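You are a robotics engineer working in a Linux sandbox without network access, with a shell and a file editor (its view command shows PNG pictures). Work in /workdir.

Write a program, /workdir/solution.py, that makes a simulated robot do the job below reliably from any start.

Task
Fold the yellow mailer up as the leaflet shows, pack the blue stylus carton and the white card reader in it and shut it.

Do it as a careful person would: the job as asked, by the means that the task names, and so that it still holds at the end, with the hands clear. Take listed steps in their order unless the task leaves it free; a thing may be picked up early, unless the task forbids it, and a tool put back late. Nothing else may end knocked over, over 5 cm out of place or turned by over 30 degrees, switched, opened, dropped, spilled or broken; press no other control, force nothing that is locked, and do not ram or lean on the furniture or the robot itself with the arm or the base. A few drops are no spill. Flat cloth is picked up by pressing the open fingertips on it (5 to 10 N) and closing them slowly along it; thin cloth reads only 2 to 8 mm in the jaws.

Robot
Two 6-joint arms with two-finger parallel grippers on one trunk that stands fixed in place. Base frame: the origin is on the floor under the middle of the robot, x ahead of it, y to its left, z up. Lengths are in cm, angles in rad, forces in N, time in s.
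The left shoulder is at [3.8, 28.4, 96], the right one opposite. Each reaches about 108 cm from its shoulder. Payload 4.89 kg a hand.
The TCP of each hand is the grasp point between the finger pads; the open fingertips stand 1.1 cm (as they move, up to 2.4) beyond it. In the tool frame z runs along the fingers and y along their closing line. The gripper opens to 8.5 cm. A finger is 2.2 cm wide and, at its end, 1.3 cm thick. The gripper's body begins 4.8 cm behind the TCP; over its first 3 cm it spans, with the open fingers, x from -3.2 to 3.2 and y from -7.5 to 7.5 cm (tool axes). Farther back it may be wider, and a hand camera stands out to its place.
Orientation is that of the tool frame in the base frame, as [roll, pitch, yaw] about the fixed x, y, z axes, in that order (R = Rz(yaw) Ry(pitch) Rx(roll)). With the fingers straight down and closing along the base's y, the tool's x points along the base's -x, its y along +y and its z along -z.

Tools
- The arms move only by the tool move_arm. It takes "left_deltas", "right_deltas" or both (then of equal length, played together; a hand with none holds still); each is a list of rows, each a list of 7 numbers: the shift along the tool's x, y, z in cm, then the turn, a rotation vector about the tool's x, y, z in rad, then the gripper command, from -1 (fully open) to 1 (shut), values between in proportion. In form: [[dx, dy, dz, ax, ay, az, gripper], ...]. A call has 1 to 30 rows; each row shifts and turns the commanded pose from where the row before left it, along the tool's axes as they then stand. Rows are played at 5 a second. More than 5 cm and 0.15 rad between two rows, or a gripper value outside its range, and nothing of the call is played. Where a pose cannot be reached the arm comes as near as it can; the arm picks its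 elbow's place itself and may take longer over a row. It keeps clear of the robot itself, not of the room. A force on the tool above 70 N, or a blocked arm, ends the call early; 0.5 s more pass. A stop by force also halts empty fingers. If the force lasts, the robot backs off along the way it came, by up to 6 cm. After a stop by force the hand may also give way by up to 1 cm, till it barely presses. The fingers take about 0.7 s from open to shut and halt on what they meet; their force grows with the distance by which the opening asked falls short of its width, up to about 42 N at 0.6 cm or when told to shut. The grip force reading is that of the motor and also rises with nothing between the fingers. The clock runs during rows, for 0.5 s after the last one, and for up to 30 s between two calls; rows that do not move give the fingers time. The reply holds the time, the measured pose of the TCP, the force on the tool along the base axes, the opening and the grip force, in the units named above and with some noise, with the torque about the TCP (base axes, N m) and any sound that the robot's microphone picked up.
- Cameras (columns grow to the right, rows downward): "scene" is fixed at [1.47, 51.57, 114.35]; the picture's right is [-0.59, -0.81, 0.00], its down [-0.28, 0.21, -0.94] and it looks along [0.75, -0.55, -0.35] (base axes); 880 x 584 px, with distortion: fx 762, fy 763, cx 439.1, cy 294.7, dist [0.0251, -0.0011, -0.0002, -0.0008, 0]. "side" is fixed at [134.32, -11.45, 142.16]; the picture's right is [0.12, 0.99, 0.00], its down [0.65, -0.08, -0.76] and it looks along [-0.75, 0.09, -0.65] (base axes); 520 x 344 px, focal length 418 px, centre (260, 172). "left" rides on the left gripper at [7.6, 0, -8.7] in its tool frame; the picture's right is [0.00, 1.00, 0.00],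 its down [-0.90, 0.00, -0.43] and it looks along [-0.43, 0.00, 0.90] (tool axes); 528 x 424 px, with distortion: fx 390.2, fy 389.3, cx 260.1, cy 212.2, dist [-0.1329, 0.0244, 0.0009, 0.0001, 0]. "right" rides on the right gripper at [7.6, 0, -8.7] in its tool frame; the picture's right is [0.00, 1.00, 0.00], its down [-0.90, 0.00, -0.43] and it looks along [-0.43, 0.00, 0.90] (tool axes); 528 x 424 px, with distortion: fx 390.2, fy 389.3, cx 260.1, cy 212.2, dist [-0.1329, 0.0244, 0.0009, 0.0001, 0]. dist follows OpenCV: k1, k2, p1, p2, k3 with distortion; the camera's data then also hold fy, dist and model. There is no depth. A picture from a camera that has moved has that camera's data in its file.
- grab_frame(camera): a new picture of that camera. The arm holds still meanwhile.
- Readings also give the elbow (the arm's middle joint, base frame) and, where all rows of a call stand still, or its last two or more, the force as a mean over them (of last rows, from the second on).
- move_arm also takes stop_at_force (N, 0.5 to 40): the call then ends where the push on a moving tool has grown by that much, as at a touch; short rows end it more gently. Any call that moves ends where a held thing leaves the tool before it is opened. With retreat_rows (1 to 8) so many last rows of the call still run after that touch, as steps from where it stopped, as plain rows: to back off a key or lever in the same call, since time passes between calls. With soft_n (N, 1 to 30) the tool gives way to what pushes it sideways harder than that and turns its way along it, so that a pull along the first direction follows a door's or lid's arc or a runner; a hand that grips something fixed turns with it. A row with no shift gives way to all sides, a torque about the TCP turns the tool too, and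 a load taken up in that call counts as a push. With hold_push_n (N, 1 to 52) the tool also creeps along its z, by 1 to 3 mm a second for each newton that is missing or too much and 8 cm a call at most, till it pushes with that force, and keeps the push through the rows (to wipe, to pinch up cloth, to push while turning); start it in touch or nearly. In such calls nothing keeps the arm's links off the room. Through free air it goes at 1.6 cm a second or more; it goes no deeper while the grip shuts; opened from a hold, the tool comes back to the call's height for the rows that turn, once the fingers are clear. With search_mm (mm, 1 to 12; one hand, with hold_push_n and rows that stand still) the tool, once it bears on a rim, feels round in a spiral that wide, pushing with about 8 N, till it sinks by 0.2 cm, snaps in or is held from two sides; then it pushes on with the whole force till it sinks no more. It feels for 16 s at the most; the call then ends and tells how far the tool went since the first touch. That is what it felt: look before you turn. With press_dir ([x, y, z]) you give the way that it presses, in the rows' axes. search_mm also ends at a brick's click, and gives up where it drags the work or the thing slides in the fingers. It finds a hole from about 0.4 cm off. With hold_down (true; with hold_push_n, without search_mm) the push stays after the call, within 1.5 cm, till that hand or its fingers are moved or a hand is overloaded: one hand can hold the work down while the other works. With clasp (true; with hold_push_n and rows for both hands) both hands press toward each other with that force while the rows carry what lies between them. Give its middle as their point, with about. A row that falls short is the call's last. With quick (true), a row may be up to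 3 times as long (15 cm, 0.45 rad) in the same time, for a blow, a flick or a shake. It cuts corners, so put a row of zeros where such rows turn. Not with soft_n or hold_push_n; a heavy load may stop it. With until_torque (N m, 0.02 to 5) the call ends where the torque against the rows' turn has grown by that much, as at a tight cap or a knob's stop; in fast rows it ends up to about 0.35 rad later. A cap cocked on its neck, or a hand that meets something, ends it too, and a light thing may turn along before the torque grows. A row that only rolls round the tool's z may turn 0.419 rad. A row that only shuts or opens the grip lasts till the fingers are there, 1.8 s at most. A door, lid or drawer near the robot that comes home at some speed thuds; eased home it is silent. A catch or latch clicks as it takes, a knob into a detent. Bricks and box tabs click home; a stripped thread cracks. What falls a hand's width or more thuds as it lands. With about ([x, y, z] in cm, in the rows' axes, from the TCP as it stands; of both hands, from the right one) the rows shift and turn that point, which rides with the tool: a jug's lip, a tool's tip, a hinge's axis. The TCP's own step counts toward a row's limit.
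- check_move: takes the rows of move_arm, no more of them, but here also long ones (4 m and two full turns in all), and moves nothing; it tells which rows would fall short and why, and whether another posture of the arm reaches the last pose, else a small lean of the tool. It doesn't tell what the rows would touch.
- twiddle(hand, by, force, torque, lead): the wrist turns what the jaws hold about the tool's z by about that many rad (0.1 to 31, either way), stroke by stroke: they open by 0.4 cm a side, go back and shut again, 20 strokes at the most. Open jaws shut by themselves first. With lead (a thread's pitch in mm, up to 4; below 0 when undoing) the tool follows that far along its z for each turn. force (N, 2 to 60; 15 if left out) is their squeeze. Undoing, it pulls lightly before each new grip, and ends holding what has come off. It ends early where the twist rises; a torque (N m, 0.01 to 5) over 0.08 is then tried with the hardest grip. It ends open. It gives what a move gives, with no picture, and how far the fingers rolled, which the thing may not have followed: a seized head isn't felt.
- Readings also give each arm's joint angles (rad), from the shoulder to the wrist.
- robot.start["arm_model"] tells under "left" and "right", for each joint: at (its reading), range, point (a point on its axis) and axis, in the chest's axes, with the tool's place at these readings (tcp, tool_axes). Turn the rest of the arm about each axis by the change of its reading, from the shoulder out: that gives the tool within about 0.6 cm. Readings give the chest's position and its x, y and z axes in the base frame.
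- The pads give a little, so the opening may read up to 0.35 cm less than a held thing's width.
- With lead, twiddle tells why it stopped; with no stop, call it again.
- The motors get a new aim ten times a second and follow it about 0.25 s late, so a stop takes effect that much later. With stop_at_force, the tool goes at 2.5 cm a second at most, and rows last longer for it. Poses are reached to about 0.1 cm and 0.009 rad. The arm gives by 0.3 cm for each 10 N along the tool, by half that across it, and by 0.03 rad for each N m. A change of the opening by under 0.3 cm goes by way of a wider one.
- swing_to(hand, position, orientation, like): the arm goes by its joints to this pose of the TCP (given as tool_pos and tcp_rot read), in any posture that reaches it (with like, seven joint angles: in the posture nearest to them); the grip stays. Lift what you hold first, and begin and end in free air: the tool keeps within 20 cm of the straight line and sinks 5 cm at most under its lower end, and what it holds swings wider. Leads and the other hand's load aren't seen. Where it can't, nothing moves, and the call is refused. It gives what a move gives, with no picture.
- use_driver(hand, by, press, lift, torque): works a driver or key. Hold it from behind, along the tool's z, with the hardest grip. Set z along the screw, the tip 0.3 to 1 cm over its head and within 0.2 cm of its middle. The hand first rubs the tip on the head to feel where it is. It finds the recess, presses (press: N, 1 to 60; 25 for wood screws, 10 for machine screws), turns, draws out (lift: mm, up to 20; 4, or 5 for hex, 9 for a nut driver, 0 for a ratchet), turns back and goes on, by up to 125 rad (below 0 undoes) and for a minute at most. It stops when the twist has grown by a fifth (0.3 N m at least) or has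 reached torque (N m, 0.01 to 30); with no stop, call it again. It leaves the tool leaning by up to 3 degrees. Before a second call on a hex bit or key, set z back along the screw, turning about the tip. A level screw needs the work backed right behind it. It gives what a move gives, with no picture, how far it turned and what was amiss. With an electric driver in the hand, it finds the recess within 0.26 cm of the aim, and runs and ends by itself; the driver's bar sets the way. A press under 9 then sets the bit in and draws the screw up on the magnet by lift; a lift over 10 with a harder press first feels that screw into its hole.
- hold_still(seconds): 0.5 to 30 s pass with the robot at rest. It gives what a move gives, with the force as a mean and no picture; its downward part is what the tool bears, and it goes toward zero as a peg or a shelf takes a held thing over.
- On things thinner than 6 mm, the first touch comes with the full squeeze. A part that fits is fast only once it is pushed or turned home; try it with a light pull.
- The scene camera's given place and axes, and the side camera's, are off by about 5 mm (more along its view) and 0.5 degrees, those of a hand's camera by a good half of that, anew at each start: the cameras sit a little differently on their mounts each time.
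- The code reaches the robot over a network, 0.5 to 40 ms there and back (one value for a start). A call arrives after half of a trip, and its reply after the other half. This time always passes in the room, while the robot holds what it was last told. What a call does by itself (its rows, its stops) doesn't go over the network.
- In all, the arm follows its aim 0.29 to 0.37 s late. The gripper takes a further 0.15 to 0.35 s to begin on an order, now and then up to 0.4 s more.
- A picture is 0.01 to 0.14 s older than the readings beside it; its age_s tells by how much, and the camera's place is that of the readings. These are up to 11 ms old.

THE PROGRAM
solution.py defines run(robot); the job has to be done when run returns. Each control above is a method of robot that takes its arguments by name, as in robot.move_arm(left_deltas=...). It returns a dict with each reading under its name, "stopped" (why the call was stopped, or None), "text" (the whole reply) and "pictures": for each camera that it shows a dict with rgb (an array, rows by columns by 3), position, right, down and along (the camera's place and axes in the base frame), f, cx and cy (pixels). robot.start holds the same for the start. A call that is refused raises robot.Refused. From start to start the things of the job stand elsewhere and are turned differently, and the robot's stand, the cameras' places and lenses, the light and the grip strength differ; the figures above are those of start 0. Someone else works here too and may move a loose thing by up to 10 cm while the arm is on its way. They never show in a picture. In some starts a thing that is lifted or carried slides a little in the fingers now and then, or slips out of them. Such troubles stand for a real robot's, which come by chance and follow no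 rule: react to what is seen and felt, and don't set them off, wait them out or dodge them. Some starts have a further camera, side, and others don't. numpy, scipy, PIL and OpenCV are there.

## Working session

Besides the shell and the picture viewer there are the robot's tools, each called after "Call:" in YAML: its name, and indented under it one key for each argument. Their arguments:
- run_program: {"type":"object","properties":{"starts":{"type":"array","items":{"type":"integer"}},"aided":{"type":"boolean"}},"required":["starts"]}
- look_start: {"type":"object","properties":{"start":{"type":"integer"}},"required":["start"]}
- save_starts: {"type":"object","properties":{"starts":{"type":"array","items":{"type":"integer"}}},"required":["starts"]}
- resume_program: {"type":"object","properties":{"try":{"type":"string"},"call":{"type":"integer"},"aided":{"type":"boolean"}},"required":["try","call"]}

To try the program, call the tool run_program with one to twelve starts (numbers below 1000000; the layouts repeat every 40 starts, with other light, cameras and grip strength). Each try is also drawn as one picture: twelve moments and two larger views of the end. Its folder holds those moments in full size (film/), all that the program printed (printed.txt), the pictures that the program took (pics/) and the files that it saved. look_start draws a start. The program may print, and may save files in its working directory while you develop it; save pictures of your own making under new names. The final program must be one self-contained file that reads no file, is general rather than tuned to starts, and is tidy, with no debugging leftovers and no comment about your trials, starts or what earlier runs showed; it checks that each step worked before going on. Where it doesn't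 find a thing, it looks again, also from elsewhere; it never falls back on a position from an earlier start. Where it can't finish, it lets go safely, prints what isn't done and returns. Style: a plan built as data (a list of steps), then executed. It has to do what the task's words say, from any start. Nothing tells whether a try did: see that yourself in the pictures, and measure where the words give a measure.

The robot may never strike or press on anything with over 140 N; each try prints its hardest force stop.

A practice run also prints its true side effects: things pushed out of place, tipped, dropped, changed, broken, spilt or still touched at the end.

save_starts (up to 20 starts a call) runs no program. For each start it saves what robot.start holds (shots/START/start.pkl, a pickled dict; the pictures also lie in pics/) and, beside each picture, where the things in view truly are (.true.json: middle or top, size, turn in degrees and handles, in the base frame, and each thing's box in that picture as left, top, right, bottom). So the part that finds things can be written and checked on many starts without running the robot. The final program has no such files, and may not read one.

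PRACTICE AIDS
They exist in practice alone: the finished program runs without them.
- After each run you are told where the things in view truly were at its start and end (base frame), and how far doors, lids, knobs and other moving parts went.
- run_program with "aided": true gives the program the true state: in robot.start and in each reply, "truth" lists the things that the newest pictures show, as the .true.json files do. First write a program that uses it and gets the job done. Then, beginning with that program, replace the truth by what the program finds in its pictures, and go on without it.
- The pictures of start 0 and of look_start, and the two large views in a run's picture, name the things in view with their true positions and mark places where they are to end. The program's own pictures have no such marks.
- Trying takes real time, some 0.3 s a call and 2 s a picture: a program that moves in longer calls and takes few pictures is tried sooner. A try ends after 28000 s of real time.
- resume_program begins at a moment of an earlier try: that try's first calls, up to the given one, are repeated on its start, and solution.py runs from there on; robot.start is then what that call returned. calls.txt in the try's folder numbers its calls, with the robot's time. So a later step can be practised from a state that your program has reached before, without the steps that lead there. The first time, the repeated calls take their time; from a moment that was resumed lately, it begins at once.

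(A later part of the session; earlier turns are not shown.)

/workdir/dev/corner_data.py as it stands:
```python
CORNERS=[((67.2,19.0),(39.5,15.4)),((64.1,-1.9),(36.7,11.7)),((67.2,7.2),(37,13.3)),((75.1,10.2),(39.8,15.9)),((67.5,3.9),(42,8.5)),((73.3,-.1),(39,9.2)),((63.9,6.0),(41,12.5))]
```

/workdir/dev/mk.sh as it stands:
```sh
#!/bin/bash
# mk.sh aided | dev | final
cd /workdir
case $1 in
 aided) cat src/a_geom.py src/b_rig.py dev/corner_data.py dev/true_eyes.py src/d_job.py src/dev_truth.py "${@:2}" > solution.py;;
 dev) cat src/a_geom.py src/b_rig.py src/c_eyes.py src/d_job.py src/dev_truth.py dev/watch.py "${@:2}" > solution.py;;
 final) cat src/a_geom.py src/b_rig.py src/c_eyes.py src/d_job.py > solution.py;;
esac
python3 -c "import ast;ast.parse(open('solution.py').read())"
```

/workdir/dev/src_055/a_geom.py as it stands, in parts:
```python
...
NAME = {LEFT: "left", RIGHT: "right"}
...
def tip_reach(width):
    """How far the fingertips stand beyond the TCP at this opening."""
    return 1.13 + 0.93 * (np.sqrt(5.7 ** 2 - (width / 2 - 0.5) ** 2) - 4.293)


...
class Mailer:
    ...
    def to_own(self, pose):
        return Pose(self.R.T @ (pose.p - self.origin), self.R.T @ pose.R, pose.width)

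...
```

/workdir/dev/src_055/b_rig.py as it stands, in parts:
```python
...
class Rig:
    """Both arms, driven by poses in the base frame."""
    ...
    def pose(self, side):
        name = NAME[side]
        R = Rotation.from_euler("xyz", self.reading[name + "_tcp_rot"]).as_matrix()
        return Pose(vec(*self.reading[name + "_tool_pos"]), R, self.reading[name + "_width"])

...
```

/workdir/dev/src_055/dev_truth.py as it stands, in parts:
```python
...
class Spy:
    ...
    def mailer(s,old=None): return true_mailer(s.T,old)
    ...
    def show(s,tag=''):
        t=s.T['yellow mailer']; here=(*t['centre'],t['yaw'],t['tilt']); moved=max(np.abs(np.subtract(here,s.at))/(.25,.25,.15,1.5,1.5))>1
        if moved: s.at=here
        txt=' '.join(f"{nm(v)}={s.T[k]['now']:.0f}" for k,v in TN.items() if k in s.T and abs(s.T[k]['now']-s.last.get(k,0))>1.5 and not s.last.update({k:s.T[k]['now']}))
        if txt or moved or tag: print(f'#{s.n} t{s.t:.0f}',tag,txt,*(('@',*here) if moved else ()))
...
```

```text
truly, at the end (base frame, cm): yellow mailer middle [61.0, 6.5, 74.1], turned -86.0 degrees; blue stylus carton middle [59.4, 6.5, 75.1], turned 94.0 degrees; yellow mailer inside top [61.4, 6.5, 74.3], turned -86.0 degrees; white card reader middle [63.6, 6.6, 75.1], turned -87.0 degrees; yellow mailer right wall top middle [61.6, -2.0, 80.0], turned to 86.8 degrees (shut 90.0, open 0.0); yellow mailer left wall top middle [60.5, 15.0, 79.9], turned to 92.7 degrees (shut 90.0, open 0.0); yellow mailer right front ear middle [58.4, -2.2, 77.1], turned to 89.4 degrees (shut 90.0, open 0.0); yellow mailer right lid wing middle [61.6, -1.2, 77.6], turned to 88.9 degrees (shut 90.0, open 0.0); yellow mailer left front ear middle [57.3, 14.8, 77.1], turned to 89.4 degrees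 (shut 90.0, open 0.0); yellow mailer right outer wall middle [61.6, -2.3, 77.1], turned to 89.5 degrees (shut 90.0, open 0.0); yellow mailer right inner wall middle [61.5, -1.6, 77.2], turned to 92.5 degrees (shut 90.0, open 0.0); yellow mailer lid middle [61.1, 6.5, 79.7], turned to 91.5 degrees (shut 90.0, open 0.0); yellow mailer left lid wing middle [60.7, 14.1, 77.6], turned to 92.3 degrees (shut 90.0, open 0.0); yellow mailer left outer wall middle [60.5, 15.3, 77.1], turned to 89.5 degrees (shut 90.0, open 0.0); yellow mailer front wall middle [55.6, 6.2, 77.0], turned to 84.5 degrees (shut 90.0, open 0.0); yellow mailer left inner wall middle [60.5, 14.6, 77.1], turned to 86.6 degrees (shut 90.0, open 0.0)
truly, parts that move: yellow mailer left lid wing turns from 90 (shut) to 0 (open) degrees: 0 at the start, 0 to 145.1 on the way, 92.3 at the end; yellow mailer left back ear turns from 90 (shut) to 0 (open) degrees: 0 at the start, -24.5 to 156.9 on the way, 89.4 at the end; yellow mailer lid turns from 90 (shut) to 0 (open) degrees: -0 at the start, -1.9 to 91.6 on the way, 91.5 at the end; yellow mailer back wall turns from 90 (shut) to 0 (open) degrees: -0 at the start, -0.1 to 148.1 on the way, 91.2 at the end; yellow mailer tuck flap turns from 90 (shut) to 0 (open) degrees: -0 at the start, -2.8 to 117.2 on the way, 87.9 at the end; yellow mailer left outer wall turns from 90 (shut) to 0 (open) degrees: -0 at the start, -0 to 90.5 on the way, 89.5 at the end; yellow mailer left wall top turns from 90 (shut) to 0 (open) degrees: -0 at the start, -0.1 to 94 on the way, 92.7 at the end; yellow mailer right front ear turns from 90 (shut) to 0 (open) degrees: -0 at the start, -67.9 to 152.7 on the way, 89.4 at the end
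The mailer is folded, packed and shut.

start 64: the program ran to its end; ended at 892 s after 361 calls; force stops 0; side effects: none; picture: runs/055_start64/film.png
truly, at the start (base frame, cm): yellow mailer middle [69.4, -1.2, 74.1], turned -36.0 degrees; blue stylus carton middle [93.4, -5.5, 74.8], turned 140.0 degrees; yellow mailer inside top [69.6, -0.8, 74.3], turned -36.0 degrees; white card reader middle [76.4, -22.8, 74.8], turned 29.0 degrees; yellow mailer left lid wing middle [70.8, 17.5, 74.1], turned to 0.0 degrees (shut 90.0, open 0.0); yellow mailer left back ear middle [65.3, 11.5, 74.1], turned to 0.0 degrees (shut 90.0, open 0.0); yellow mailer left inner wall middle [54.7, 9.5, 74.1], turned to -0.0 degrees (shut 90.0, open 0.0); yellow mailer left wall top middle [57.3, 7.6, 74.1], turned to -0.0 degrees (shut 90.0, open 0.0); yellow mailer left outer wall middle [59.9, 5.7, 74.1], turned to -0.0 degrees (shut 90.0, open 0.0); yellow mailer lid middle [78.7, 11.8, 74.1], turned to -0.0 degrees (shut 90.0, open 0.0); yellow mailer tuck flap middle [83.1, 17.9, 74.1], turned to -0.0 degrees (shut 90.0, open 0.0); yellow mailer back wall middle [74.1, 5.4, 74.1], turned to -0.0 degrees (shut 90.0, open 0.0); yellow mailer left front ear middle [56.1, -1.3, 74.1], turned to -0.0 degrees (shut 90.0, open 0.0); leaflet middle [99.6, 24.3, 87.3], turned -53.0 degrees; yellow mailer right lid wing middle [86.7, 6.1, 74.1], turned to 0.0 degrees (shut 90.0, open 0.0); yellow mailer front wall middle [64.7, -7.7, 74.1], turned to 0.0 degrees (shut 90.0, open 0.0)
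truly, at the end (base frame, cm): yellow mailer middle [62.0, 7.0, 74.1], turned -86.0 degrees; blue stylus carton middle [60.7, 6.8, 75.1], turned -87.0 degrees; yellow mailer inside top [62.4, 7.0, 74.3], turned -86.0 degrees; white card reader middle [64.7, 7.3, 75.1], turned 94.0 degrees; yellow mailer right wall top middle [62.6, -1.5, 80.0], turned to 87.7 degrees (shut 90.0, open 0.0); yellow mailer left wall top middle [61.5, 15.5, 80.0], turned to 85.1 degrees (shut 90.0, open 0.0); yellow mailer right front ear middle [59.4, -1.7, 77.2], turned to 89.4 degrees (shut 90.0, open 0.0); yellow mailer left front ear middle [58.2, 15.3, 77.2], turned to 89.4 degrees (shut 90.0, open 0.0); yellow mailer right lid wing middle [62.7, -0.7, 77.6], turned to 88.9 degrees (shut 90.0, open 0.0); yellow mailer right outer wall middle [62.6, -1.8, 77.1], turned to 89.5 degrees (shut 90.0, open 0.0); yellow mailer right inner wall middle [62.6, -1.1, 77.2], turned to 91.6 degrees (shut 90.0, open 0.0); yellow mailer lid middle [62.1, 7.0, 79.7], turned to 91.3 degrees (shut 90.0, open 0.0); yellow mailer left lid wing middle [61.6, 14.7, 77.6], turned to 88.9 degrees (shut 90.0, open 0.0); yellow mailer left outer wall middle [61.4, 15.8, 77.1], turned to 89.5 degrees (shut 90.0, open 0.0); yellow mailer left inner wall middle [61.5, 15.1, 77.2], turned to 94.2 degrees (shut 90.0, open 0.0); yellow mailer front wall middle [56.6, 6.6, 77.0], turned to 83.3 degrees (shut 90.0, open 0.0)
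truly, parts that move: yellow mailer left lid wing turns from 90 (shut) to 0 (open) degrees: 0 at the start, 0 to 146.7 on the way, 88.9 at the end; yellow mailer left back ear turns from 90 (shut) to 0 (open) degrees: 0 at the start, -23.2 to 155.9 on the way, 89.4 at the end; yellow mailer left inner wall turns from 90 (shut) to 0 (open) degrees: -0 at the start, -0 to 136.6 on the way, 94.2 at the end; yellow mailer left wall top turns from 90 (shut) to 0 (open) degrees: -0 at the start, -0 to 90.1 on the way, 85.1 at the end; yellow mailer left outer wall turns from 90 (shut) to 0 (open) degrees: -0 at the start, -0 to 90.5 on the way, 89.5 at the end; yellow mailer lid turns from 90 (shut) to 0 (open) degrees: -0 at the start, -2.4 to 91.4 on the way, 91.3 at the end; yellow mailer tuck flap turns from 90 (shut) to 0 (open) degrees: -0 at the start, -2.9 to 114.3 on the way, 88 at the end; yellow mailer back wall turns from 90 (shut) to 0 (open) degrees: -0 at the start, -0.1 to 147.8 on the way, 91.3 at the end
The mailer is folded, packed and shut.

start 65: the program ran to its end; ended at 860 s after 369 calls; force stops 0; side effects: none; picture: runs/055_start65/film.png
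truly, at the start (base frame, cm): yellow mailer middle [69.7, 13.1, 74.1], turned -63.0 degrees; blue stylus carton middle [102.2, -15.7, 74.8], turned 4.0 degrees; yellow mailer inside top [70.1, 13.3, 74.3], turned -63.0 degrees; white card reader middle [88.0, -12.9, 74.8], turned 142.0 degrees; yellow mailer left inner wall middle [61.4, 29.2, 74.1], turned to -0.0 degrees (shut 90.0, open 0.0); yellow mailer left wall top middle [62.9, 26.4, 74.1], turned to -0.0 degrees (shut 90.0, open 0.0); yellow mailer left outer wall middle [64.3, 23.5, 74.1], turned to -0.0 degrees (shut 90.0, open 0.0); yellow mailer left back ear middle [71.8, 26.2, 74.1], turned to 0.0 degrees (shut 90.0, open 0.0); yellow mailer left front ear middle [57.8, 19.0, 74.1], turned to -0.0 degrees (shut 90.0, open 0.0); yellow mailer left lid wing middle [79.4, 29.1, 74.1], turned to 0.0 degrees (shut 90.0, open 0.0); yellow mailer back wall middle [76.9, 16.8, 74.1], turned to -0.0 degrees (shut 90.0, open 0.0); yellow mailer front wall middle [62.6, 9.4, 74.1], turned to 0.0 degrees (shut 90.0, open 0.0); yellow mailer lid middle [83.9, 20.4, 74.1], turned to -0.0 degrees (shut 90.0, open 0.0); magnifying glass middle [66.5, -56.6, 82.9], turned -131.0 degrees; yellow mailer tuck flap middle [90.6, 23.8, 74.1], turned to -0.0 degrees (shut 90.0, open 0.0); yellow mailer right front ear middle [67.6, -0.1, 74.1], turned to -0.0 degrees (shut 90.0, open 0.0)
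truly, at the end (base frame, cm): yellow mailer middle [59.8, 16.7, 74.1], turned -86.0 degrees; blue stylus carton middle [58.6, 16.7, 75.1], turned 96.0 degrees; yellow mailer inside top [60.2, 16.7, 74.3], turned -86.0 degrees; white card reader middle [62.3, 16.8, 75.1], turned 95.0 degrees; yellow mailer left wall top middle [59.3, 25.2, 79.9], turned to 93.0 degrees (shut 90.0, open 0.0); yellow mailer right wall top middle [60.4, 8.2, 80.0], turned to 84.9 degrees (shut 90.0, open 0.0); yellow mailer left front ear middle [56.1, 25.0, 77.1], turned to 89.4 degrees (shut 90.0, open 0.0); yellow mailer right front ear middle [57.2, 8.0, 77.1], turned to 89.4 degrees (shut 90.0, open 0.0); yellow mailer left lid wing middle [59.5, 24.4, 77.6], turned to 88.9 degrees (shut 90.0, open 0.0); yellow mailer left outer wall middle [59.2, 25.5, 77.1], turned to 89.5 degrees (shut 90.0, open 0.0); yellow mailer left inner wall middle [59.3, 24.8, 77.1], turned to 86.3 degrees (shut 90.0, open 0.0); yellow mailer right lid wing middle [60.5, 9.0, 77.6], turned to 89.0 degrees (shut 90.0, open 0.0); yellow mailer right outer wall middle [60.4, 7.9, 77.1], turned to 89.5 degrees (shut 90.0, open 0.0); yellow mailer right inner wall middle [60.4, 8.6, 77.2], turned to 94.4 degrees (shut 90.0, open 0.0); yellow mailer lid middle [59.9, 16.7, 79.7], turned to 91.8 degrees (shut 90.0, open 0.0); yellow mailer left back ear middle [62.1, 25.4, 76.9], turned to 89.4 degrees (shut 90.0, open 0.0)
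truly, parts that move: yellow mailer left inner wall turns from 90 (shut) to 0 (open) degrees: -0 at the start, -0.1 to 132.6 on the way, 86.3 at the end; yellow mailer left wall top turns from 90 (shut) to 0 (open) degrees: -0 at the start, -0 to 94.2 on the way, 93 at the end; yellow mailer left outer wall turns from 90 (shut) to 0 (open) degrees: -0 at the start, -0 to 90.5 on the way, 89.5 at the end; yellow mailer left back ear turns from 90 (shut) to 0 (open) degrees: 0 at the start, -21.6 to 152 on the way, 89.4 at the end; yellow mailer left front ear turns from 90 (shut) to 0 (open) degrees: -0 at the start, -59.5 to 155.3 on the way, 89.4 at the end; yellow mailer left lid wing turns from 90 (shut) to 0 (open) degrees: 0 at the start, 0 to 146 on the way, 88.9 at the end; yellow mailer back wall turns from 90 (shut) to 0 (open) degrees: -0 at the start, -0 to 147.1 on the way, 90.8 at the end; yellow mailer front wall turns from 90 (shut) to 0 (open) degrees: 0 at the start, 0 to 155.5 on the way, 84.5 at the end
The mailer is folded, packed and shut.

start 66: the program ran to its end; ended at 911 s after 375 calls; force stops 0; side effects: none; picture: runs/055_start66/film.png
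truly, at the start (base frame, cm): yellow mailer middle [74.2, 2.2, 74.1], turned -35.0 degrees; blue stylus carton middle [102.5, -10.2, 74.8], turned -145.0 degrees; yellow mailer inside top [74.4, 2.5, 74.3], turned -35.0 degrees; white card reader middle [85.0, -18.9, 74.8], turned 119.0 degrees; yellow mailer left inner wall middle [59.3, 12.5, 74.1], turned to -0.0 degrees (shut 90.0, open 0.0); yellow mailer left wall top middle [61.9, 10.7, 74.1], turned to -0.0 degrees (shut 90.0, open 0.0); yellow mailer left outer wall middle [64.5, 8.8, 74.1], turned to -0.0 degrees (shut 90.0, open 0.0); yellow mailer left back ear middle [69.9, 14.8, 74.1], turned to 0.0 degrees (shut 90.0, open 0.0); yellow mailer left front ear middle [60.9, 1.8, 74.1], turned to -0.0 degrees (shut 90.0, open 0.0); yellow mailer left lid wing middle [75.2, 20.9, 74.1], turned to 0.0 degrees (shut 90.0, open 0.0); yellow mailer back wall middle [78.8, 8.8, 74.1], turned to -0.0 degrees (shut 90.0, open 0.0); magnifying glass middle [66.5, -56.6, 82.9], turned -131.0 degrees; yellow mailer front wall middle [69.6, -4.4, 74.1], turned to 0.0 degrees (shut 90.0, open 0.0); yellow mailer lid middle [83.3, 15.3, 74.1], turned to -0.0 degrees (shut 90.0, open 0.0); yellow mailer tuck flap middle [87.6, 21.5, 74.1], turned to -0.0 degrees (shut 90.0, open 0.0); yellow mailer right back ear middle [87.5, 2.5, 74.1], turned to 0.0 degrees (shut 90.0, open 0.0)
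truly, at the end (base frame, cm): yellow mailer middle [60.5, 16.0, 74.1], turned -91.0 degrees; blue stylus carton middle [59.0, 16.0, 75.1], turned -90.0 degrees; yellow mailer inside top [60.9, 16.0, 74.3], turned -91.0 degrees; white card reader middle [63.3, 16.1, 75.1], turned 89.0 degrees; yellow mailer left wall top middle [60.6, 24.5, 79.9], turned to 93.9 degrees (shut 90.0, open 0.0); yellow mailer right wall top middle [60.4, 7.4, 80.0], turned to 86.9 degrees (shut 90.0, open 0.0); yellow mailer left front ear middle [57.5, 24.5, 77.1], turned to 89.4 degrees (shut 90.0, open 0.0); yellow mailer right front ear middle [57.2, 7.5, 77.1], turned to 89.4 degrees (shut 90.0, open 0.0); yellow mailer left lid wing middle [60.7, 23.7, 77.6], turned to 88.9 degrees (shut 90.0, open 0.0); yellow mailer right lid wing middle [60.5, 8.2, 77.6], turned to 88.9 degrees (shut 90.0, open 0.0); yellow mailer left outer wall middle [60.6, 24.8, 77.1], turned to 89.5 degrees (shut 90.0, open 0.0); yellow mailer left inner wall middle [60.6, 24.1, 77.1], turned to 85.4 degrees (shut 90.0, open 0.0); yellow mailer right outer wall middle [60.4, 7.1, 77.1], turned to 89.5 degrees (shut 90.0, open 0.0); yellow mailer right inner wall middle [60.4, 7.8, 77.2], turned to 92.4 degrees (shut 90.0, open 0.0); yellow mailer lid middle [60.5, 16.0, 79.7], turned to 91.3 degrees (shut 90.0, open 0.0); yellow mailer front wall middle [55.1, 16.0, 77.0], turned to 84.8 degrees (shut 90.0, open 0.0)
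truly, parts that move: yellow mailer left inner wall turns from 90 (shut) to 0 (open) degrees: -0 at the start, -0.1 to 136.1 on the way, 85.4 at the end; yellow mailer left wall top turns from 90 (shut) to 0 (open) degrees: -0 at the start, -0 to 94.9 on the way, 93.9 at the end; yellow mailer left outer wall turns from 90 (shut) to 0 (open) degrees: -0 at the start, -0 to 90.5 on the way, 89.5 at the end; yellow mailer left back ear turns from 90 (shut) to 0 (open) degrees: 0 at the start, -21.4 to 157.8 on the way, 89.5 at the end; yellow mailer left front ear turns from 90 (shut) to 0 (open) degrees: -0 at the start, -68.2 to 156.9 on the way, 89.4 at the end; yellow mailer left lid wing turns from 90 (shut) to 0 (open) degrees: 0 at the start, -0.1 to 146.8 on the way, 88.9 at the end; yellow mailer back wall turns from 90 (shut) to 0 (open) degrees: -0 at the start, -0 to 147 on the way, 91.2 at the end; yellow mailer front wall turns from 90 (shut) to 0 (open) degrees: 0 at the start, 0 to 158.3 on the way, 84.8 at the end
The mailer is folded, packed and shut.

start 67: the program ran to its end; ended at 961 s after 405 calls; force stops 1, the hardest at 76 N; side effects: none; picture: runs/055_start67/film.png
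truly, at the start (base frame, cm): yellow mailer middle [70.9, 1.6, 74.1], turned -27.0 degrees; blue stylus carton middle [89.5, -21.7, 74.8], turned 161.0 degrees; yellow mailer inside top [71.1, 2.0, 74.3], turned -27.0 degrees; white card reader middle [95.2, 1.5, 74.8], turned 180.0 degrees; magnifying glass middle [66.5, -56.6, 82.9], turned -131.0 degrees; paperback middle [89.6, -59.8, 90.9], turned -135.0 degrees; book middle [89.2, -63.5, 93.7], turned -135.0 degrees; book middle [86.9, -65.9, 93.7], turned -135.0 degrees; paperback middle [80.8, -68.6, 90.9], turned -135.0 degrees; book middle [84.5, -68.2, 93.7], turned -135.0 degrees; paperback middle [79.1, -70.2, 90.9], turned -135.0 degrees; yellow mailer left inner wall middle [54.8, 9.9, 74.1], turned to -0.0 degrees (shut 90.0, open 0.0); yellow mailer left wall top middle [57.6, 8.5, 74.1], turned to -0.0 degrees (shut 90.0, open 0.0); yellow mailer left back ear middle [65.0, 13.6, 74.1], turned to 0.0 degrees (shut 90.0, open 0.0); book middle [78.8, -73.9, 93.7], turned -135.0 degrees; yellow mailer left lid wing middle [69.5, 20.3, 74.1], turned to 0.0 degrees (shut 90.0, open 0.0)
truly, at the end (base frame, cm): yellow mailer middle [59.1, 15.4, 74.1], turned -90.0 degrees; blue stylus carton middle [58.0, 15.4, 75.1], turned -93.0 degrees; yellow mailer inside top [59.5, 15.4, 74.3], turned -90.0 degrees; white card reader middle [62.0, 15.6, 75.1], turned -90.0 degrees; yellow mailer right wall top middle [59.2, 6.9, 80.0], turned to 85.5 degrees (shut 90.0, open 0.0); yellow mailer left wall top middle [59.1, 23.9, 80.0], turned to 89.7 degrees (shut 90.0, open 0.0); yellow mailer right front ear middle [56.0, 6.9, 77.1], turned to 89.4 degrees (shut 90.0, open 0.0); yellow mailer left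 front ear middle [55.8, 23.9, 77.1], turned to 89.4 degrees (shut 90.0, open 0.0); yellow mailer right lid wing middle [59.3, 7.7, 77.6], turned to 89.0 degrees (shut 90.0, open 0.0); yellow mailer left lid wing middle [59.2, 23.2, 77.6], turned to 88.9 degrees (shut 90.0, open 0.0); yellow mailer right outer wall middle [59.2, 6.6, 77.1], turned to 89.5 degrees (shut 90.0, open 0.0); yellow mailer right inner wall middle [59.2, 7.3, 77.2], turned to 93.8 degrees (shut 90.0, open 0.0); yellow mailer left outer wall middle [59.1, 24.3, 77.1], turned to 89.5 degrees (shut 90.0, open 0.0); yellow mailer left inner wall middle [59.1, 23.6, 77.1], turned to 89.6 degrees (shut 90.0, open 0.0); yellow mailer lid middle [59.1, 15.4, 79.7], turned to 91.2 degrees (shut 90.0, open 0.0); yellow mailer right back ear middle [62.0, 6.9, 76.9], turned to 89.5 degrees (shut 90.0, open 0.0)
truly, parts that move: yellow mailer left inner wall turns from 90 (shut) to 0 (open) degrees: -0 at the start, -0 to 134.9 on the way, 89.6 at the end; yellow mailer left wall top turns from 90 (shut) to 0 (open) degrees: -0 at the start, -0.1 to 91.3 on the way, 89.7 at the end; yellow mailer left back ear turns from 90 (shut) to 0 (open) degrees: 0 at the start, -23.2 to 155.1 on the way, 89.5 at the end; yellow mailer left lid wing turns from 90 (shut) to 0 (open) degrees: 0 at the start, -0.1 to 147.5 on the way, 88.9 at the end; yellow mailer front wall turns from 90 (shut) to 0 (open) degrees: 0 at the start, 0 to 156.8 on the way, 83.7 at the end; yellow mailer right front ear turns from 90 (shut) to 0 (open) degrees: -0 at the start, -63.4 to 154.9 on the way, 89.4 at the end; yellow mailer right outer wall turns from 90 (shut) to 0 (open) degrees: -0 at the start, -9.7 to 90.5 on the way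, 89.5 at the end; yellow mailer left front ear turns from 90 (shut) to 0 (open) degrees: -0 at the start, -63.4 to 155 on the way, 89.4 at the end
tuck the lid in: stopped in row 14 (right hand): the force on the tool passed its limit at 76 N (the readings are from after the stop); the commanded pose is now the measured one
The mailer is folded, packed and shut.
```

```bash
cd /workdir; cmp solution.py dev/sol_055.py && echo same; ls runs/055_start62 runs/055_start62/film; head -5 runs/055_start62/calls.txt | cut -c1-300; grep -n -i "stop\|limit" runs/055_start62/calls.txt | cut -c1-260 | head -20; echo; grep -n -i "limit" runs/055_start67/calls.txt | cut -c1-260 | head
```

```text
same
runs/055_start62:
calls.txt
film
film.png
pics
printed.txt
solution.py

runs/055_start62/film:
00_0s.png
01_47s.png
02_69s.png
03_110s.png
04_167s.png
05_215s.png
06_308s.png
07_386s.png
08_534s.png
09_738s.png
10_820s.png
11_940s.png
1 2.4 s move_arm
2 2.4 s grab_frame
3 2.5 s grab_frame
4 6.0 s move_arm
5 6.1 s grab_frame
```

View /workdir/runs/055_start67/film.png

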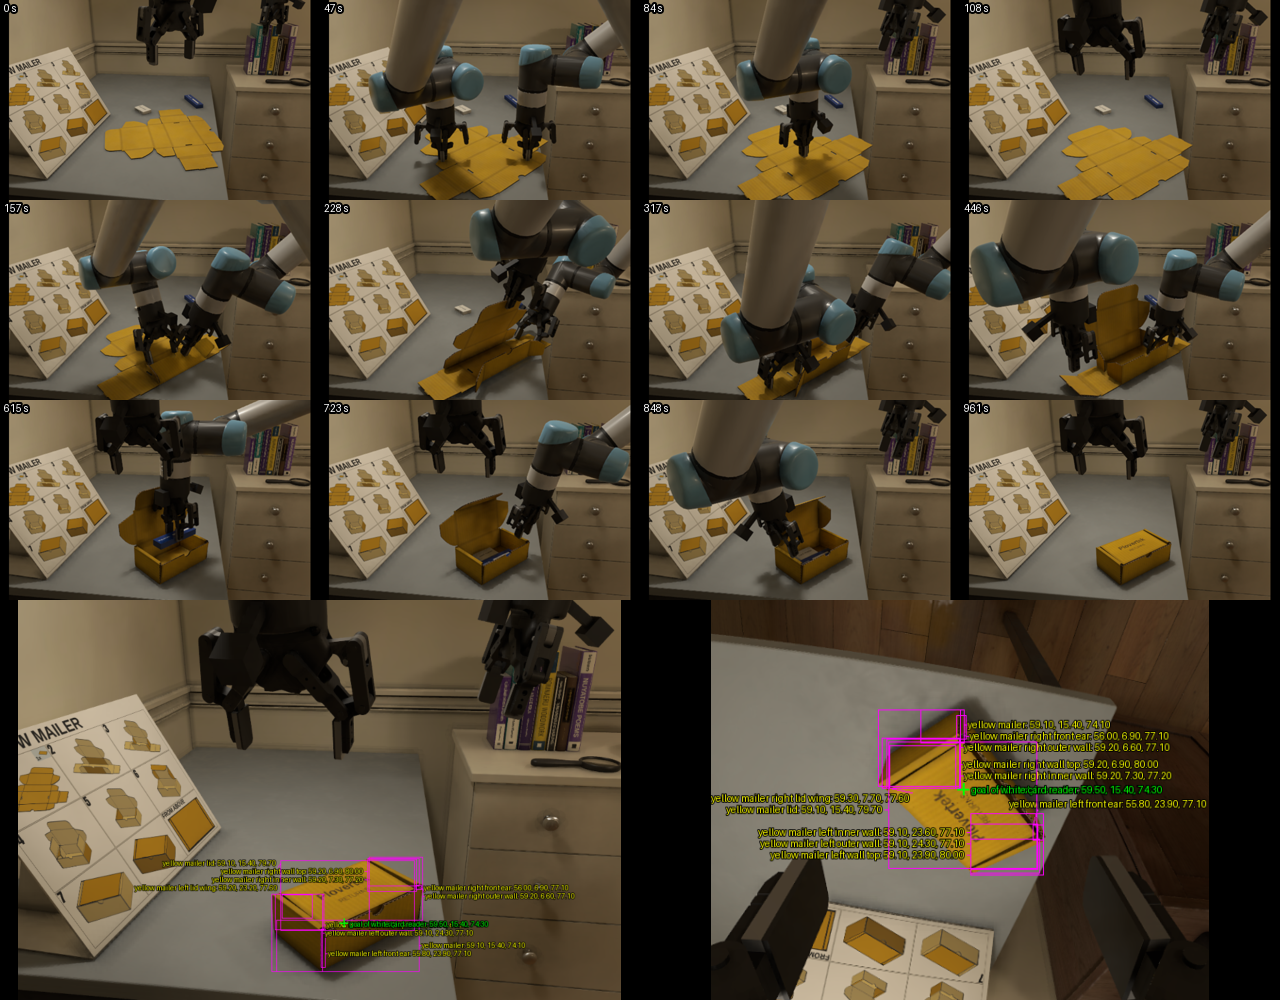

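```bash
cd /workdir; cat runs/055_start67/printed.txt; tail -62 runs/055_start67/calls.txt | tr '\n' ';'; echo; ls runs/055_start67/pics | tail -40 | tr '\n' ' '; echo; echo; sed -n 30,75p runs/055_start62/calls.txt | tr '\n' ';'; echo;  ls runs/055_start62/pics | grep png | sed -n 1,45p | tr '\n' ' '
```

```text
tuck the lid in: stopped in row 14 (right hand): the force on the tool passed its limit at 76 N (the readings are from after the stop); the commanded pose is now the measured one
The mailer is folded, packed and shut.
344 820.3 s move_arm;345 823.3 s move_arm;346 826.3 s move_arm;347 828.3 s move_arm;348 830.1 s move_arm;349 832.6 s move_arm;350 834.2 s move_arm;351 835.6 s move_arm;352 835.6 s grab_frame;353 838.0 s move_arm;354 841.4 s move_arm;355 841.4 s grab_frame;356 845.1 s move_arm;357 845.1 s grab_frame;358 845.1 s grab_frame;359 847.8 s move_arm;360 848.8 s move_arm;361 850.0 s move_arm;362 852.0 s move_arm;363 852.0 s grab_frame;364 855.4 s move_arm;365 856.2 s move_arm;366 861.8 s move_arm;367 868.4 s move_arm;368 871.5 s move_arm;369 874.1 s move_arm;370 877.5 s move_arm;371 880.1 s move_arm;372 880.1 s grab_frame;373 880.1 s grab_frame;374 898.1 s move_arm;375 900.1 s move_arm;376 903.7 s move_arm;377 905.3 s move_arm;378 908.1 s move_arm;379 908.1 s grab_frame;380 908.2 s grab_frame;381 911.6 s move_arm;382 913.6 s move_arm;383 917.2 s move_arm;384 918.8 s move_arm;385 921.4 s move_arm;386 921.4 s grab_frame;387 921.4 s grab_frame;388 924.1 s move_arm;389 925.1 s move_arm;390 926.3 s move_arm;391 927.8 s move_arm;392 927.8 s grab_frame;393 931.6 s move_arm;394 936.2 s move_arm;395 942.8 s move_arm;396 946.2 s move_arm;397 950.8 s move_arm;398 952.4 s move_arm;399 954.8 s move_arm;400 955.7 s move_arm;401 957.3 s move_arm;402 958.7 s move_arm;403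 960.9 s move_arm;404 960.9 s grab_frame;405 960.9 s grab_frame;
368_left.json 368_left.png 369_right.json 369_right.png 374_right.json 374_right.png 388_left.json 388_left.png 389_right.json 389_right.png 391_right.json 391_right.png 403_right.json 403_right.png 406_right.json 406_right.png 408_left.json 408_left.png 409_right.json 409_right.png 415_right.json 415_right.png 424_left.json 424_left.png 425_right.json 425_right.png 432_left.json 432_left.png 433_right.json 433_right.png 439_left.json 439_left.png 440_right.json 440_right.png 445_right.json 445_right.png 458_left.json 458_left.png 459_right.json 459_right.png 

30 66.8 s grab_frame;31 66.8 s grab_frame;32 67.0 s grab_frame;33 69.3 s move_arm;34 69.4 s grab_frame;35 72.9 s move_arm;36 72.9 s grab_frame;37 76.5 s move_arm;38 76.5 s grab_frame;39 80.0 s move_arm;40 82.9 s move_arm;41 86.0 s move_arm;42 86.0 s grab_frame;43 88.3 s move_arm;44 88.3 s grab_frame;45 91.9 s move_arm;46 91.9 s grab_frame;47 95.5 s move_arm;48 95.5 s grab_frame;49 99.0 s move_arm;50 101.9 s move_arm;51 105.4 s move_arm;52 106.1 s grab_frame;53 106.2 s grab_frame;54 109.8 s move_arm;55 111.0 s move_arm;56 112.2 s move_arm;57 113.7 s move_arm;58 113.8 s grab_frame;59 117.8 s move_arm;60 119.7 s move_arm;61 121.8 s move_arm;62 124.9 s move_arm;63 127.6 s move_arm;64 130.7 s move_arm;65 130.7 s grab_frame;66 130.8 s grab_frame;67 137.8 s move_arm;68 138.9 s move_arm;69 140.2 s move_arm;70 141.7 s move_arm;71 141.8 s grab_frame;72 144.9 s move_arm;73 146.8 s move_arm;74 149.1 s move_arm;75 155.8 s move_arm;
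000_left.png 000_right.png 000_scene.png 000_side.png 002_left.png 003_right.png 006_right.png 009_left.png 010_right.png 018_left.png 019_right.png 028_left.png 029_right.png 037_left.png 038_right.png 039_left.png 040_right.png 041_left.png 044_left.png 046_left.png 049_left.png 054_right.png 057_right.png 059_right.png 062_right.png 067_left.png 068_right.png 074_right.png 083_left.png 084_right.png 090_right.png 098_right.png 115_left.png 116_right.png 122_left.png 130_left.png 148_left.png 167_left.png 168_right.png 174_right.png 190_left.png 191_right.png 197_left.png 213_left.png 214_right.png 
```

```bash
cd /workdir; export OMP_NUM_THREADS=1; P=runs/055_start67/pics; python3 dev/mont.py pics/m67.png 3 528 $P/408_left.png $P/409_right.png $P/415_right.png $P/424_left.png $P/425_right.png $P/432_left.png; P=runs/055_start62/pics; python3 dev/mont.py pics/m62.png 3 528 $P/067_left.png $P/068_right.png $P/074_right.png $P/083_left.png $P/084_right.png runs/055_start62/film/04_167s.png; cat src/dev_truth.py dev/watch.py dev/mkres.py
```

```text
import pickle
np.set_printoptions(precision=2,suppress=True,linewidth=170)
TN={'front wall':'front','back wall':'back','lid':'lid','tuck flap':'tuck'}
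for _s in NAME:
    for _a,_b in(('front ear',)*2,('back ear',)*2,('outer wall','outer'),('wall top','top'),('inner wall','inner'),('lid wing','wing')): TN[NAME[_s]+' '+_a]=(_b,_s)
def nm(n): return n if isinstance(n,str) else ''.join(w[0] if ' ' in n[0] else w for w in n[0].split())+'LR'[n[1]>0]
def true_mailer(T,old=None):
    t=T['yellow mailer']
    m=Mailer([*t['centre'][:2],74.0],t['yaw'],(old.folds if old else {})|{v:T[k]['now'] for k,v in TN.items() if k in T})
    return m
class Spy:
    def __init__(s,robot):
        s.r=robot; s.start=robot.start; s.Refused=robot.Refused; s.T={}; s.fresh=set(); s.n=0; s.last={}; s.at=(0,)*5; s.L=[]; s.t=0; s.said=''; s.take(robot.start)
    def take(s,rep):
        if rep.get('truth'):
            s.fresh=set()
            for t in rep['truth']:
                if not t['name'].startswith(('yellow mailer','blue stylus','white card','leaflet')): continue
                k=t['name'].replace('yellow mailer ',''); s.T[k]=t; s.fresh.add(k)
        s.t=rep.get('t',s.t)
        for l in rep.get('text','').split('\n'):
            if l and not l.startswith(('left_','right_','t:','chest','truth','taken')) and 'joints allow' not in l and 'as much as was asked' not in l and 'left the tool' not in l and l!=s.said: s.said=l if 'so far' in l else s.said; print('   !',s.n,l.replace('out of reach, approached as far as the arm can','OOR')[:170])
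        return rep
    def __getattr__(s,k):
        f=getattr(s.r,k)
        def g(**kw):
            s.n+=1; return s.take(f(**kw))
        return g
    def again(s,job): s.r.start=job.rig.reading; return s.r
    def mailer(s,old=None): return true_mailer(s.T,old)
    def log(s,kind,views,mailer=None,working=(),item=None,**kw):
        s.L.append(dict(kind=kind,views=views,before=mailer and (list(mailer.origin),mailer.yaw,dict(mailer.folds)),working=tuple(working),item=item and item.name,T=dict(s.T),fresh=set(s.fresh),n=s.n,t=s.t,**kw))
        pickle.dump(s.L,open('log.pkl','wb'))
    def show(s,tag=''):
        t=s.T['yellow mailer']; here=(*t['centre'],t['yaw'],t['tilt']); moved=max(np.abs(np.subtract(here,s.at))/(.25,.25,.15,1.5,1.5))>1
        if moved: s.at=here
        txt=' '.join(f"{nm(v)}={s.T[k]['now']:.0f}" for k,v in TN.items() if k in s.T and abs(s.T[k]['now']-s.last.get(k,0))>1.5 and not s.last.update({k:s.T[k]['now']}))
        if txt or moved or tag: print(f'#{s.n} t{s.t:.0f}',tag,txt,*(('@',*here) if moved else ()))
_run=run
def run(robot): _run(Spy(robot))


# ---- DEV: compare the eyes with the truth
def _watch():
    import time
    S={}
    v0,r0,c0,f0,sp0,co0,off0=Eyes.view,Eyes.refit,Eyes.calibrate,Eyes.find_blank,spotted,carry_out,carton_offset
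    KEY={CARTON:'blue stylus carton',READER:'white card reader'}
    def view(s,side):
        v=v0(s,side); spy=S['spy']=s.rig.robot
        v.rec=dict(n=spy.n,side=side,hands=[[*s.rig.pose(k).p,*s.rig.pose(k).R.ravel(),s.rig.pose(k).width] for k in NAME]); spy.log('view',[v.rec]); return v
    def cmp(s,views,m,tag,force=False):
        spy=s.rig.robot
        if 'yellow mailer' not in spy.T: return
        if m is None: print('   LOST',tag,spy.n); return
        t=spy.mailer(); d=t.R.T@(m.origin-t.origin); a=agreement(views,m,1 if s.calibrated else 4)
        bad=[f"{nm(n)}{m.folds[n]:.0f}/{t.folds[n]:.0f}" for n in CREASES if abs(m.folds[n]-t.folds[n])>(25 if n[0] in('top','inner') and t.folds[n]>60 else 5) and abs(m.folds[n]-t.folds[n]-S.get(n,0))>3 and not S.update({n:m.folds[n]-t.folds[n]})]
        lim=.22 if s.calibrated else 1.0
        if force or bad or a<.8 or abs(d[:2]).max()>lim or abs(wrap(m.yaw-t.yaw))>1.3: print(f"   eye#{spy.n} {tag} a{a:.2f} d({d[0]:.2f},{d[1]:.2f},{d[2]:.2f},{wrap(m.yaw-t.yaw):.1f})",*bad)
    def refit(s,views,mailer,expected):
        m=r0(s,views,mailer,expected); spy=s.rig.robot
        spy.log('refit',[v.rec for v in views],mailer,expected,expected=dict(expected),errors=dict(s.errors))
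        if 'yellow mailer' in spy.T: spy.show('')
        cmp(s,views,m,str(len(views))); return m
    def calibrate(s,views,mailer):
        s.rig.robot.log('calibrate',[v.rec for v in views],mailer); m=c0(s,views,mailer); cmp(s,[v.remounted(s.errors[v.side]) for v in views],m,'cal'); return m
    def find_blank(s,views,guess):
        m=f0(s,views,guess); s.rig.robot.log('survey',[v.rec for v in views]); cmp(s,views,m,'survey'); return m
    def spotted_(views,item,tray,around,radius):
        p=sp0(views,item,tray,around,radius); spy=S['spy']; spy.log('find',[v.rec for v in views],None,(),item,around=around,radius=radius); t=spy.T.get(KEY[item])
        if t:
            c=vec(*t['centre'][:2],t['foot_top_z'][1]); was=S.get(item)
            if was is None or norm(c-was)>.5: S[item]=c; print('   ',item.name[:6],c,t['yaw'],*(('tilt',t['tilt']) if t['tilt'] else ()),*(('own',spy.mailer().R.T@(c-spy.mailer().origin)) if radius==6 else ()))
            if p is None:
                if len(views)==1: print('   not seen',item.name,spy.n,radius)
            elif norm(p.middle-c)>(1.5 if radius>6 else .35): print('   item err',item.name,spy.n,p.middle-c)
        return p
    def off(view,hand,depth):
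        o=off0(view,hand,depth); t=S['spy'].T.get(KEY[CARTON])
        if t: print('    offset',o and round(o,2),'true',hand.R.T@(vec(*t['centre'])-hand.p),t['tilt'])
        return o
    def carry(job,step):
        r=co0(job,step)
        if step is PLAN[0]: print('corner',job.corner)
        return r
    Eyes.view,Eyes.refit,Eyes.calibrate,Eyes.find_blank=view,refit,calibrate,find_blank
    globals().update(spotted=spotted_,carry_out=carry,carton_offset=off)
_watch()
"""mkres.py RUN N: state at the last look up to call N -> dev/res_data.py; prints the call number"""
from data import *
import re
run,N=sys.argv[1],int(sys.argv[2]); L=pickle.load(open(f'/workdir/runs/{run}/log.pkl','rb'))
es=[e for e in L if e['kind']=='refit' and len(e['views'])==2]; e=[e for e in es if e['n']<=N][-1]
m=true_mailer(e['T']); mm=(list(map(float,m.origin)),m.yaw,m.folds)
c=[float(x) for x in re.search(r'corner \[(.*)\]',open(f'/workdir/runs/{run}/printed.txt').read())[1].split()]
open('/workdir/dev/res_data.py','w').write('\nRES='+repr(dict(errors={k:list(map(float,v)) for k,v in e['errors'].items()},mailer=mm,corner=c,T=dict(e['T'])))+'\n')
print('resume at call',e['n'],e['t'],[x['n'] for x in es])
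```

View /workdir/pics/m67.png

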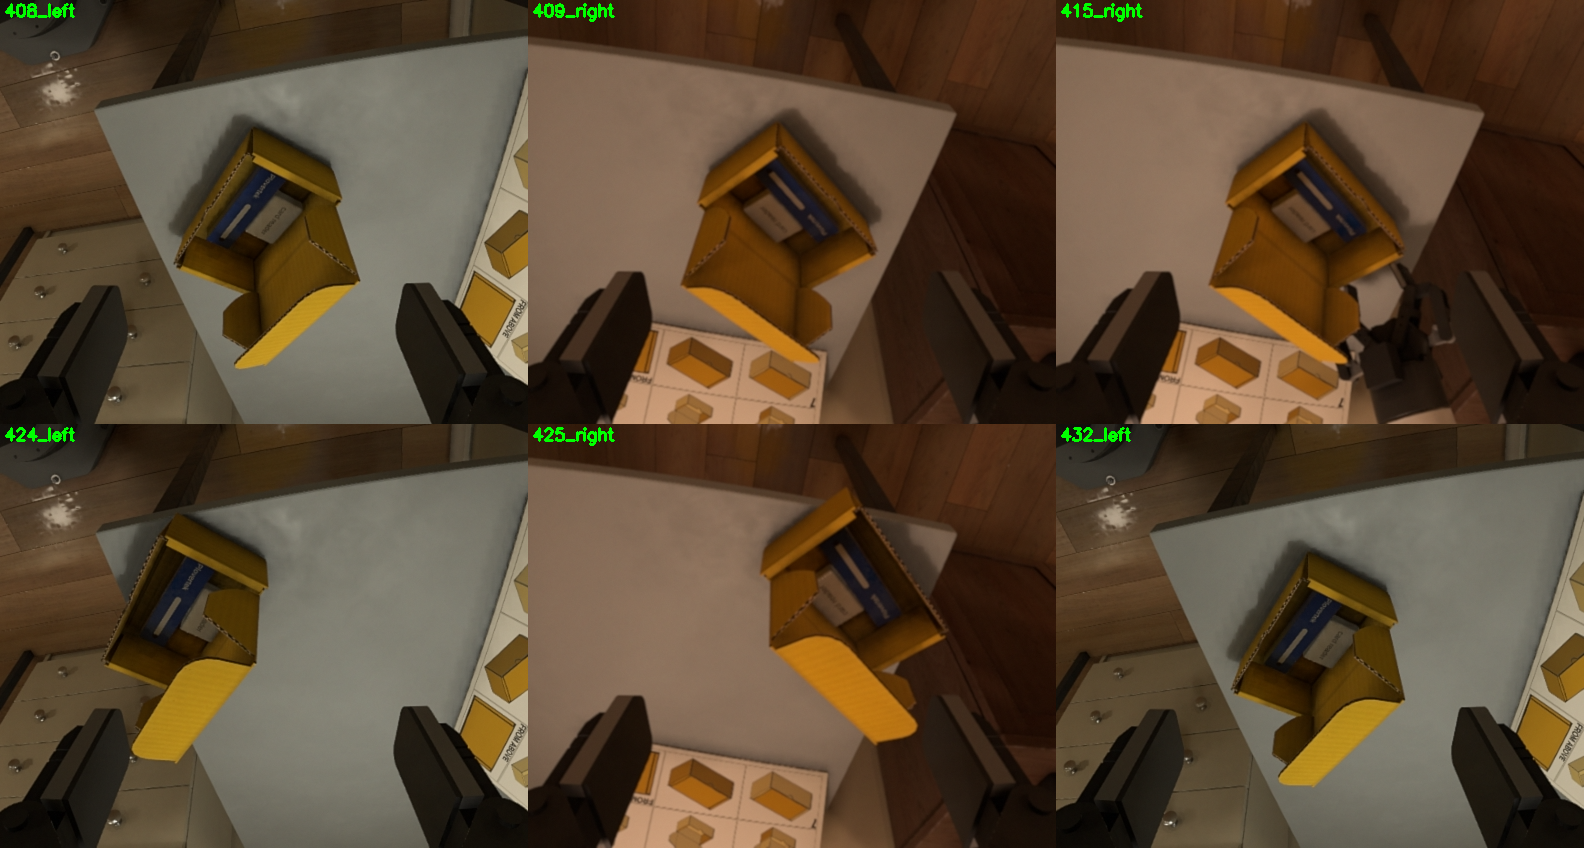

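View /workdir/pics/m62.png

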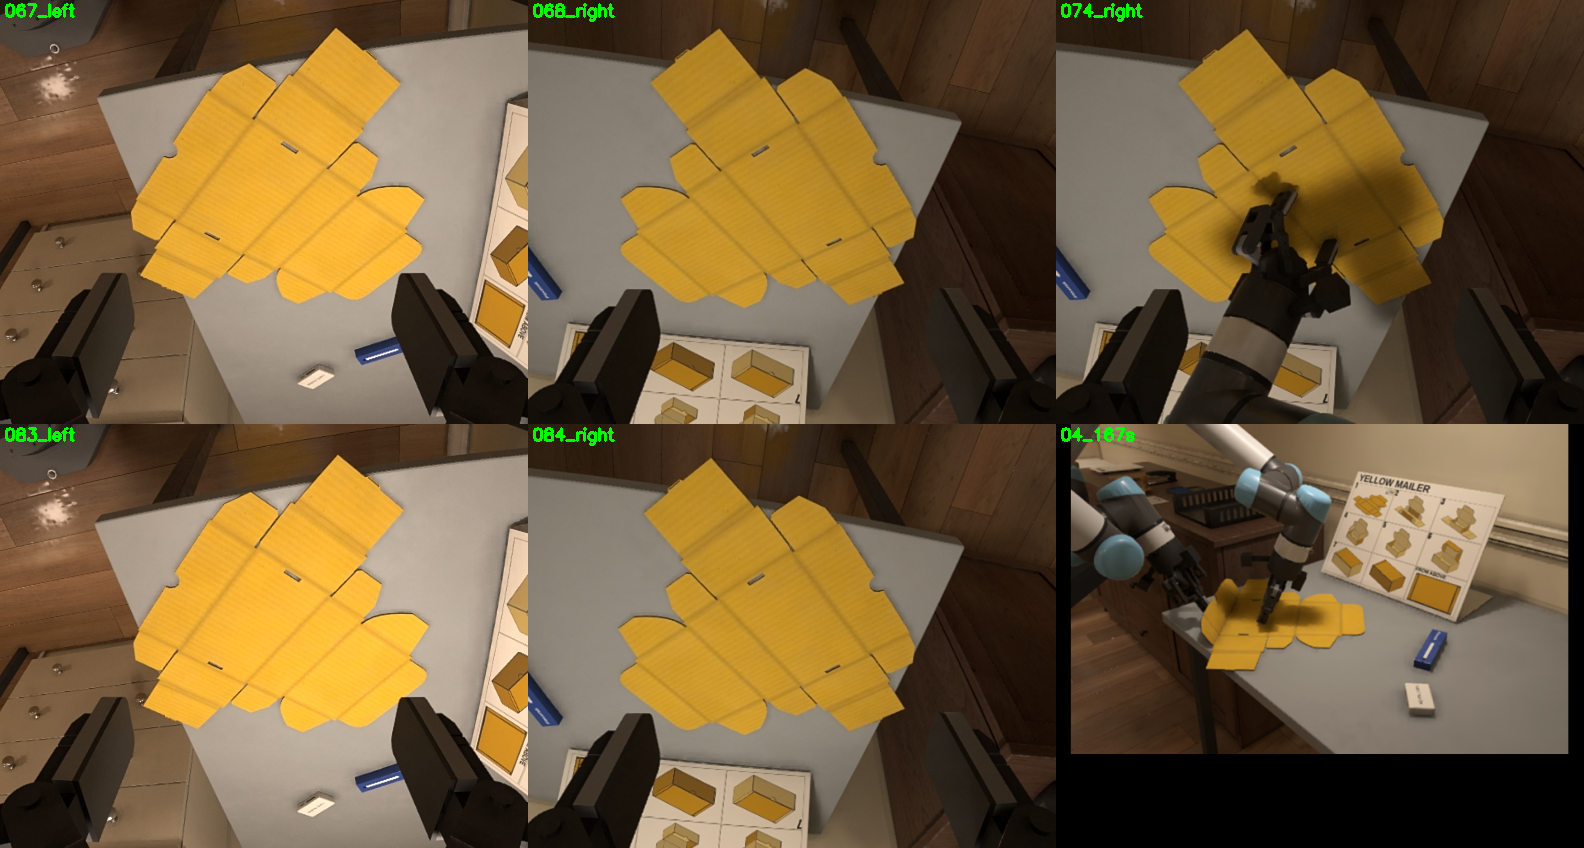

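```bash
cd /workdir; cat > dev/peek.py <<'E'
def _run(robot):
    s=robot.start
    print(s['text'][:900])
    for c in ('scene','side'):
        try: robot.grab_frame(camera=c)
        except Exception as e: print(e)
    for c in ('left','right'): robot.grab_frame(camera=c)
    robot.show('now')
    m=robot.mailer(); rig=Rig(robot)
    for k in NAME:
        p=m.to_own(rig.pose(k)); print(NAME[k],'tips own',p.p+p.R[:,2]*tip_reach(p.width),p.width)
E
dev/mk.sh dev dev/peek.py
```

```text
(no output)
```

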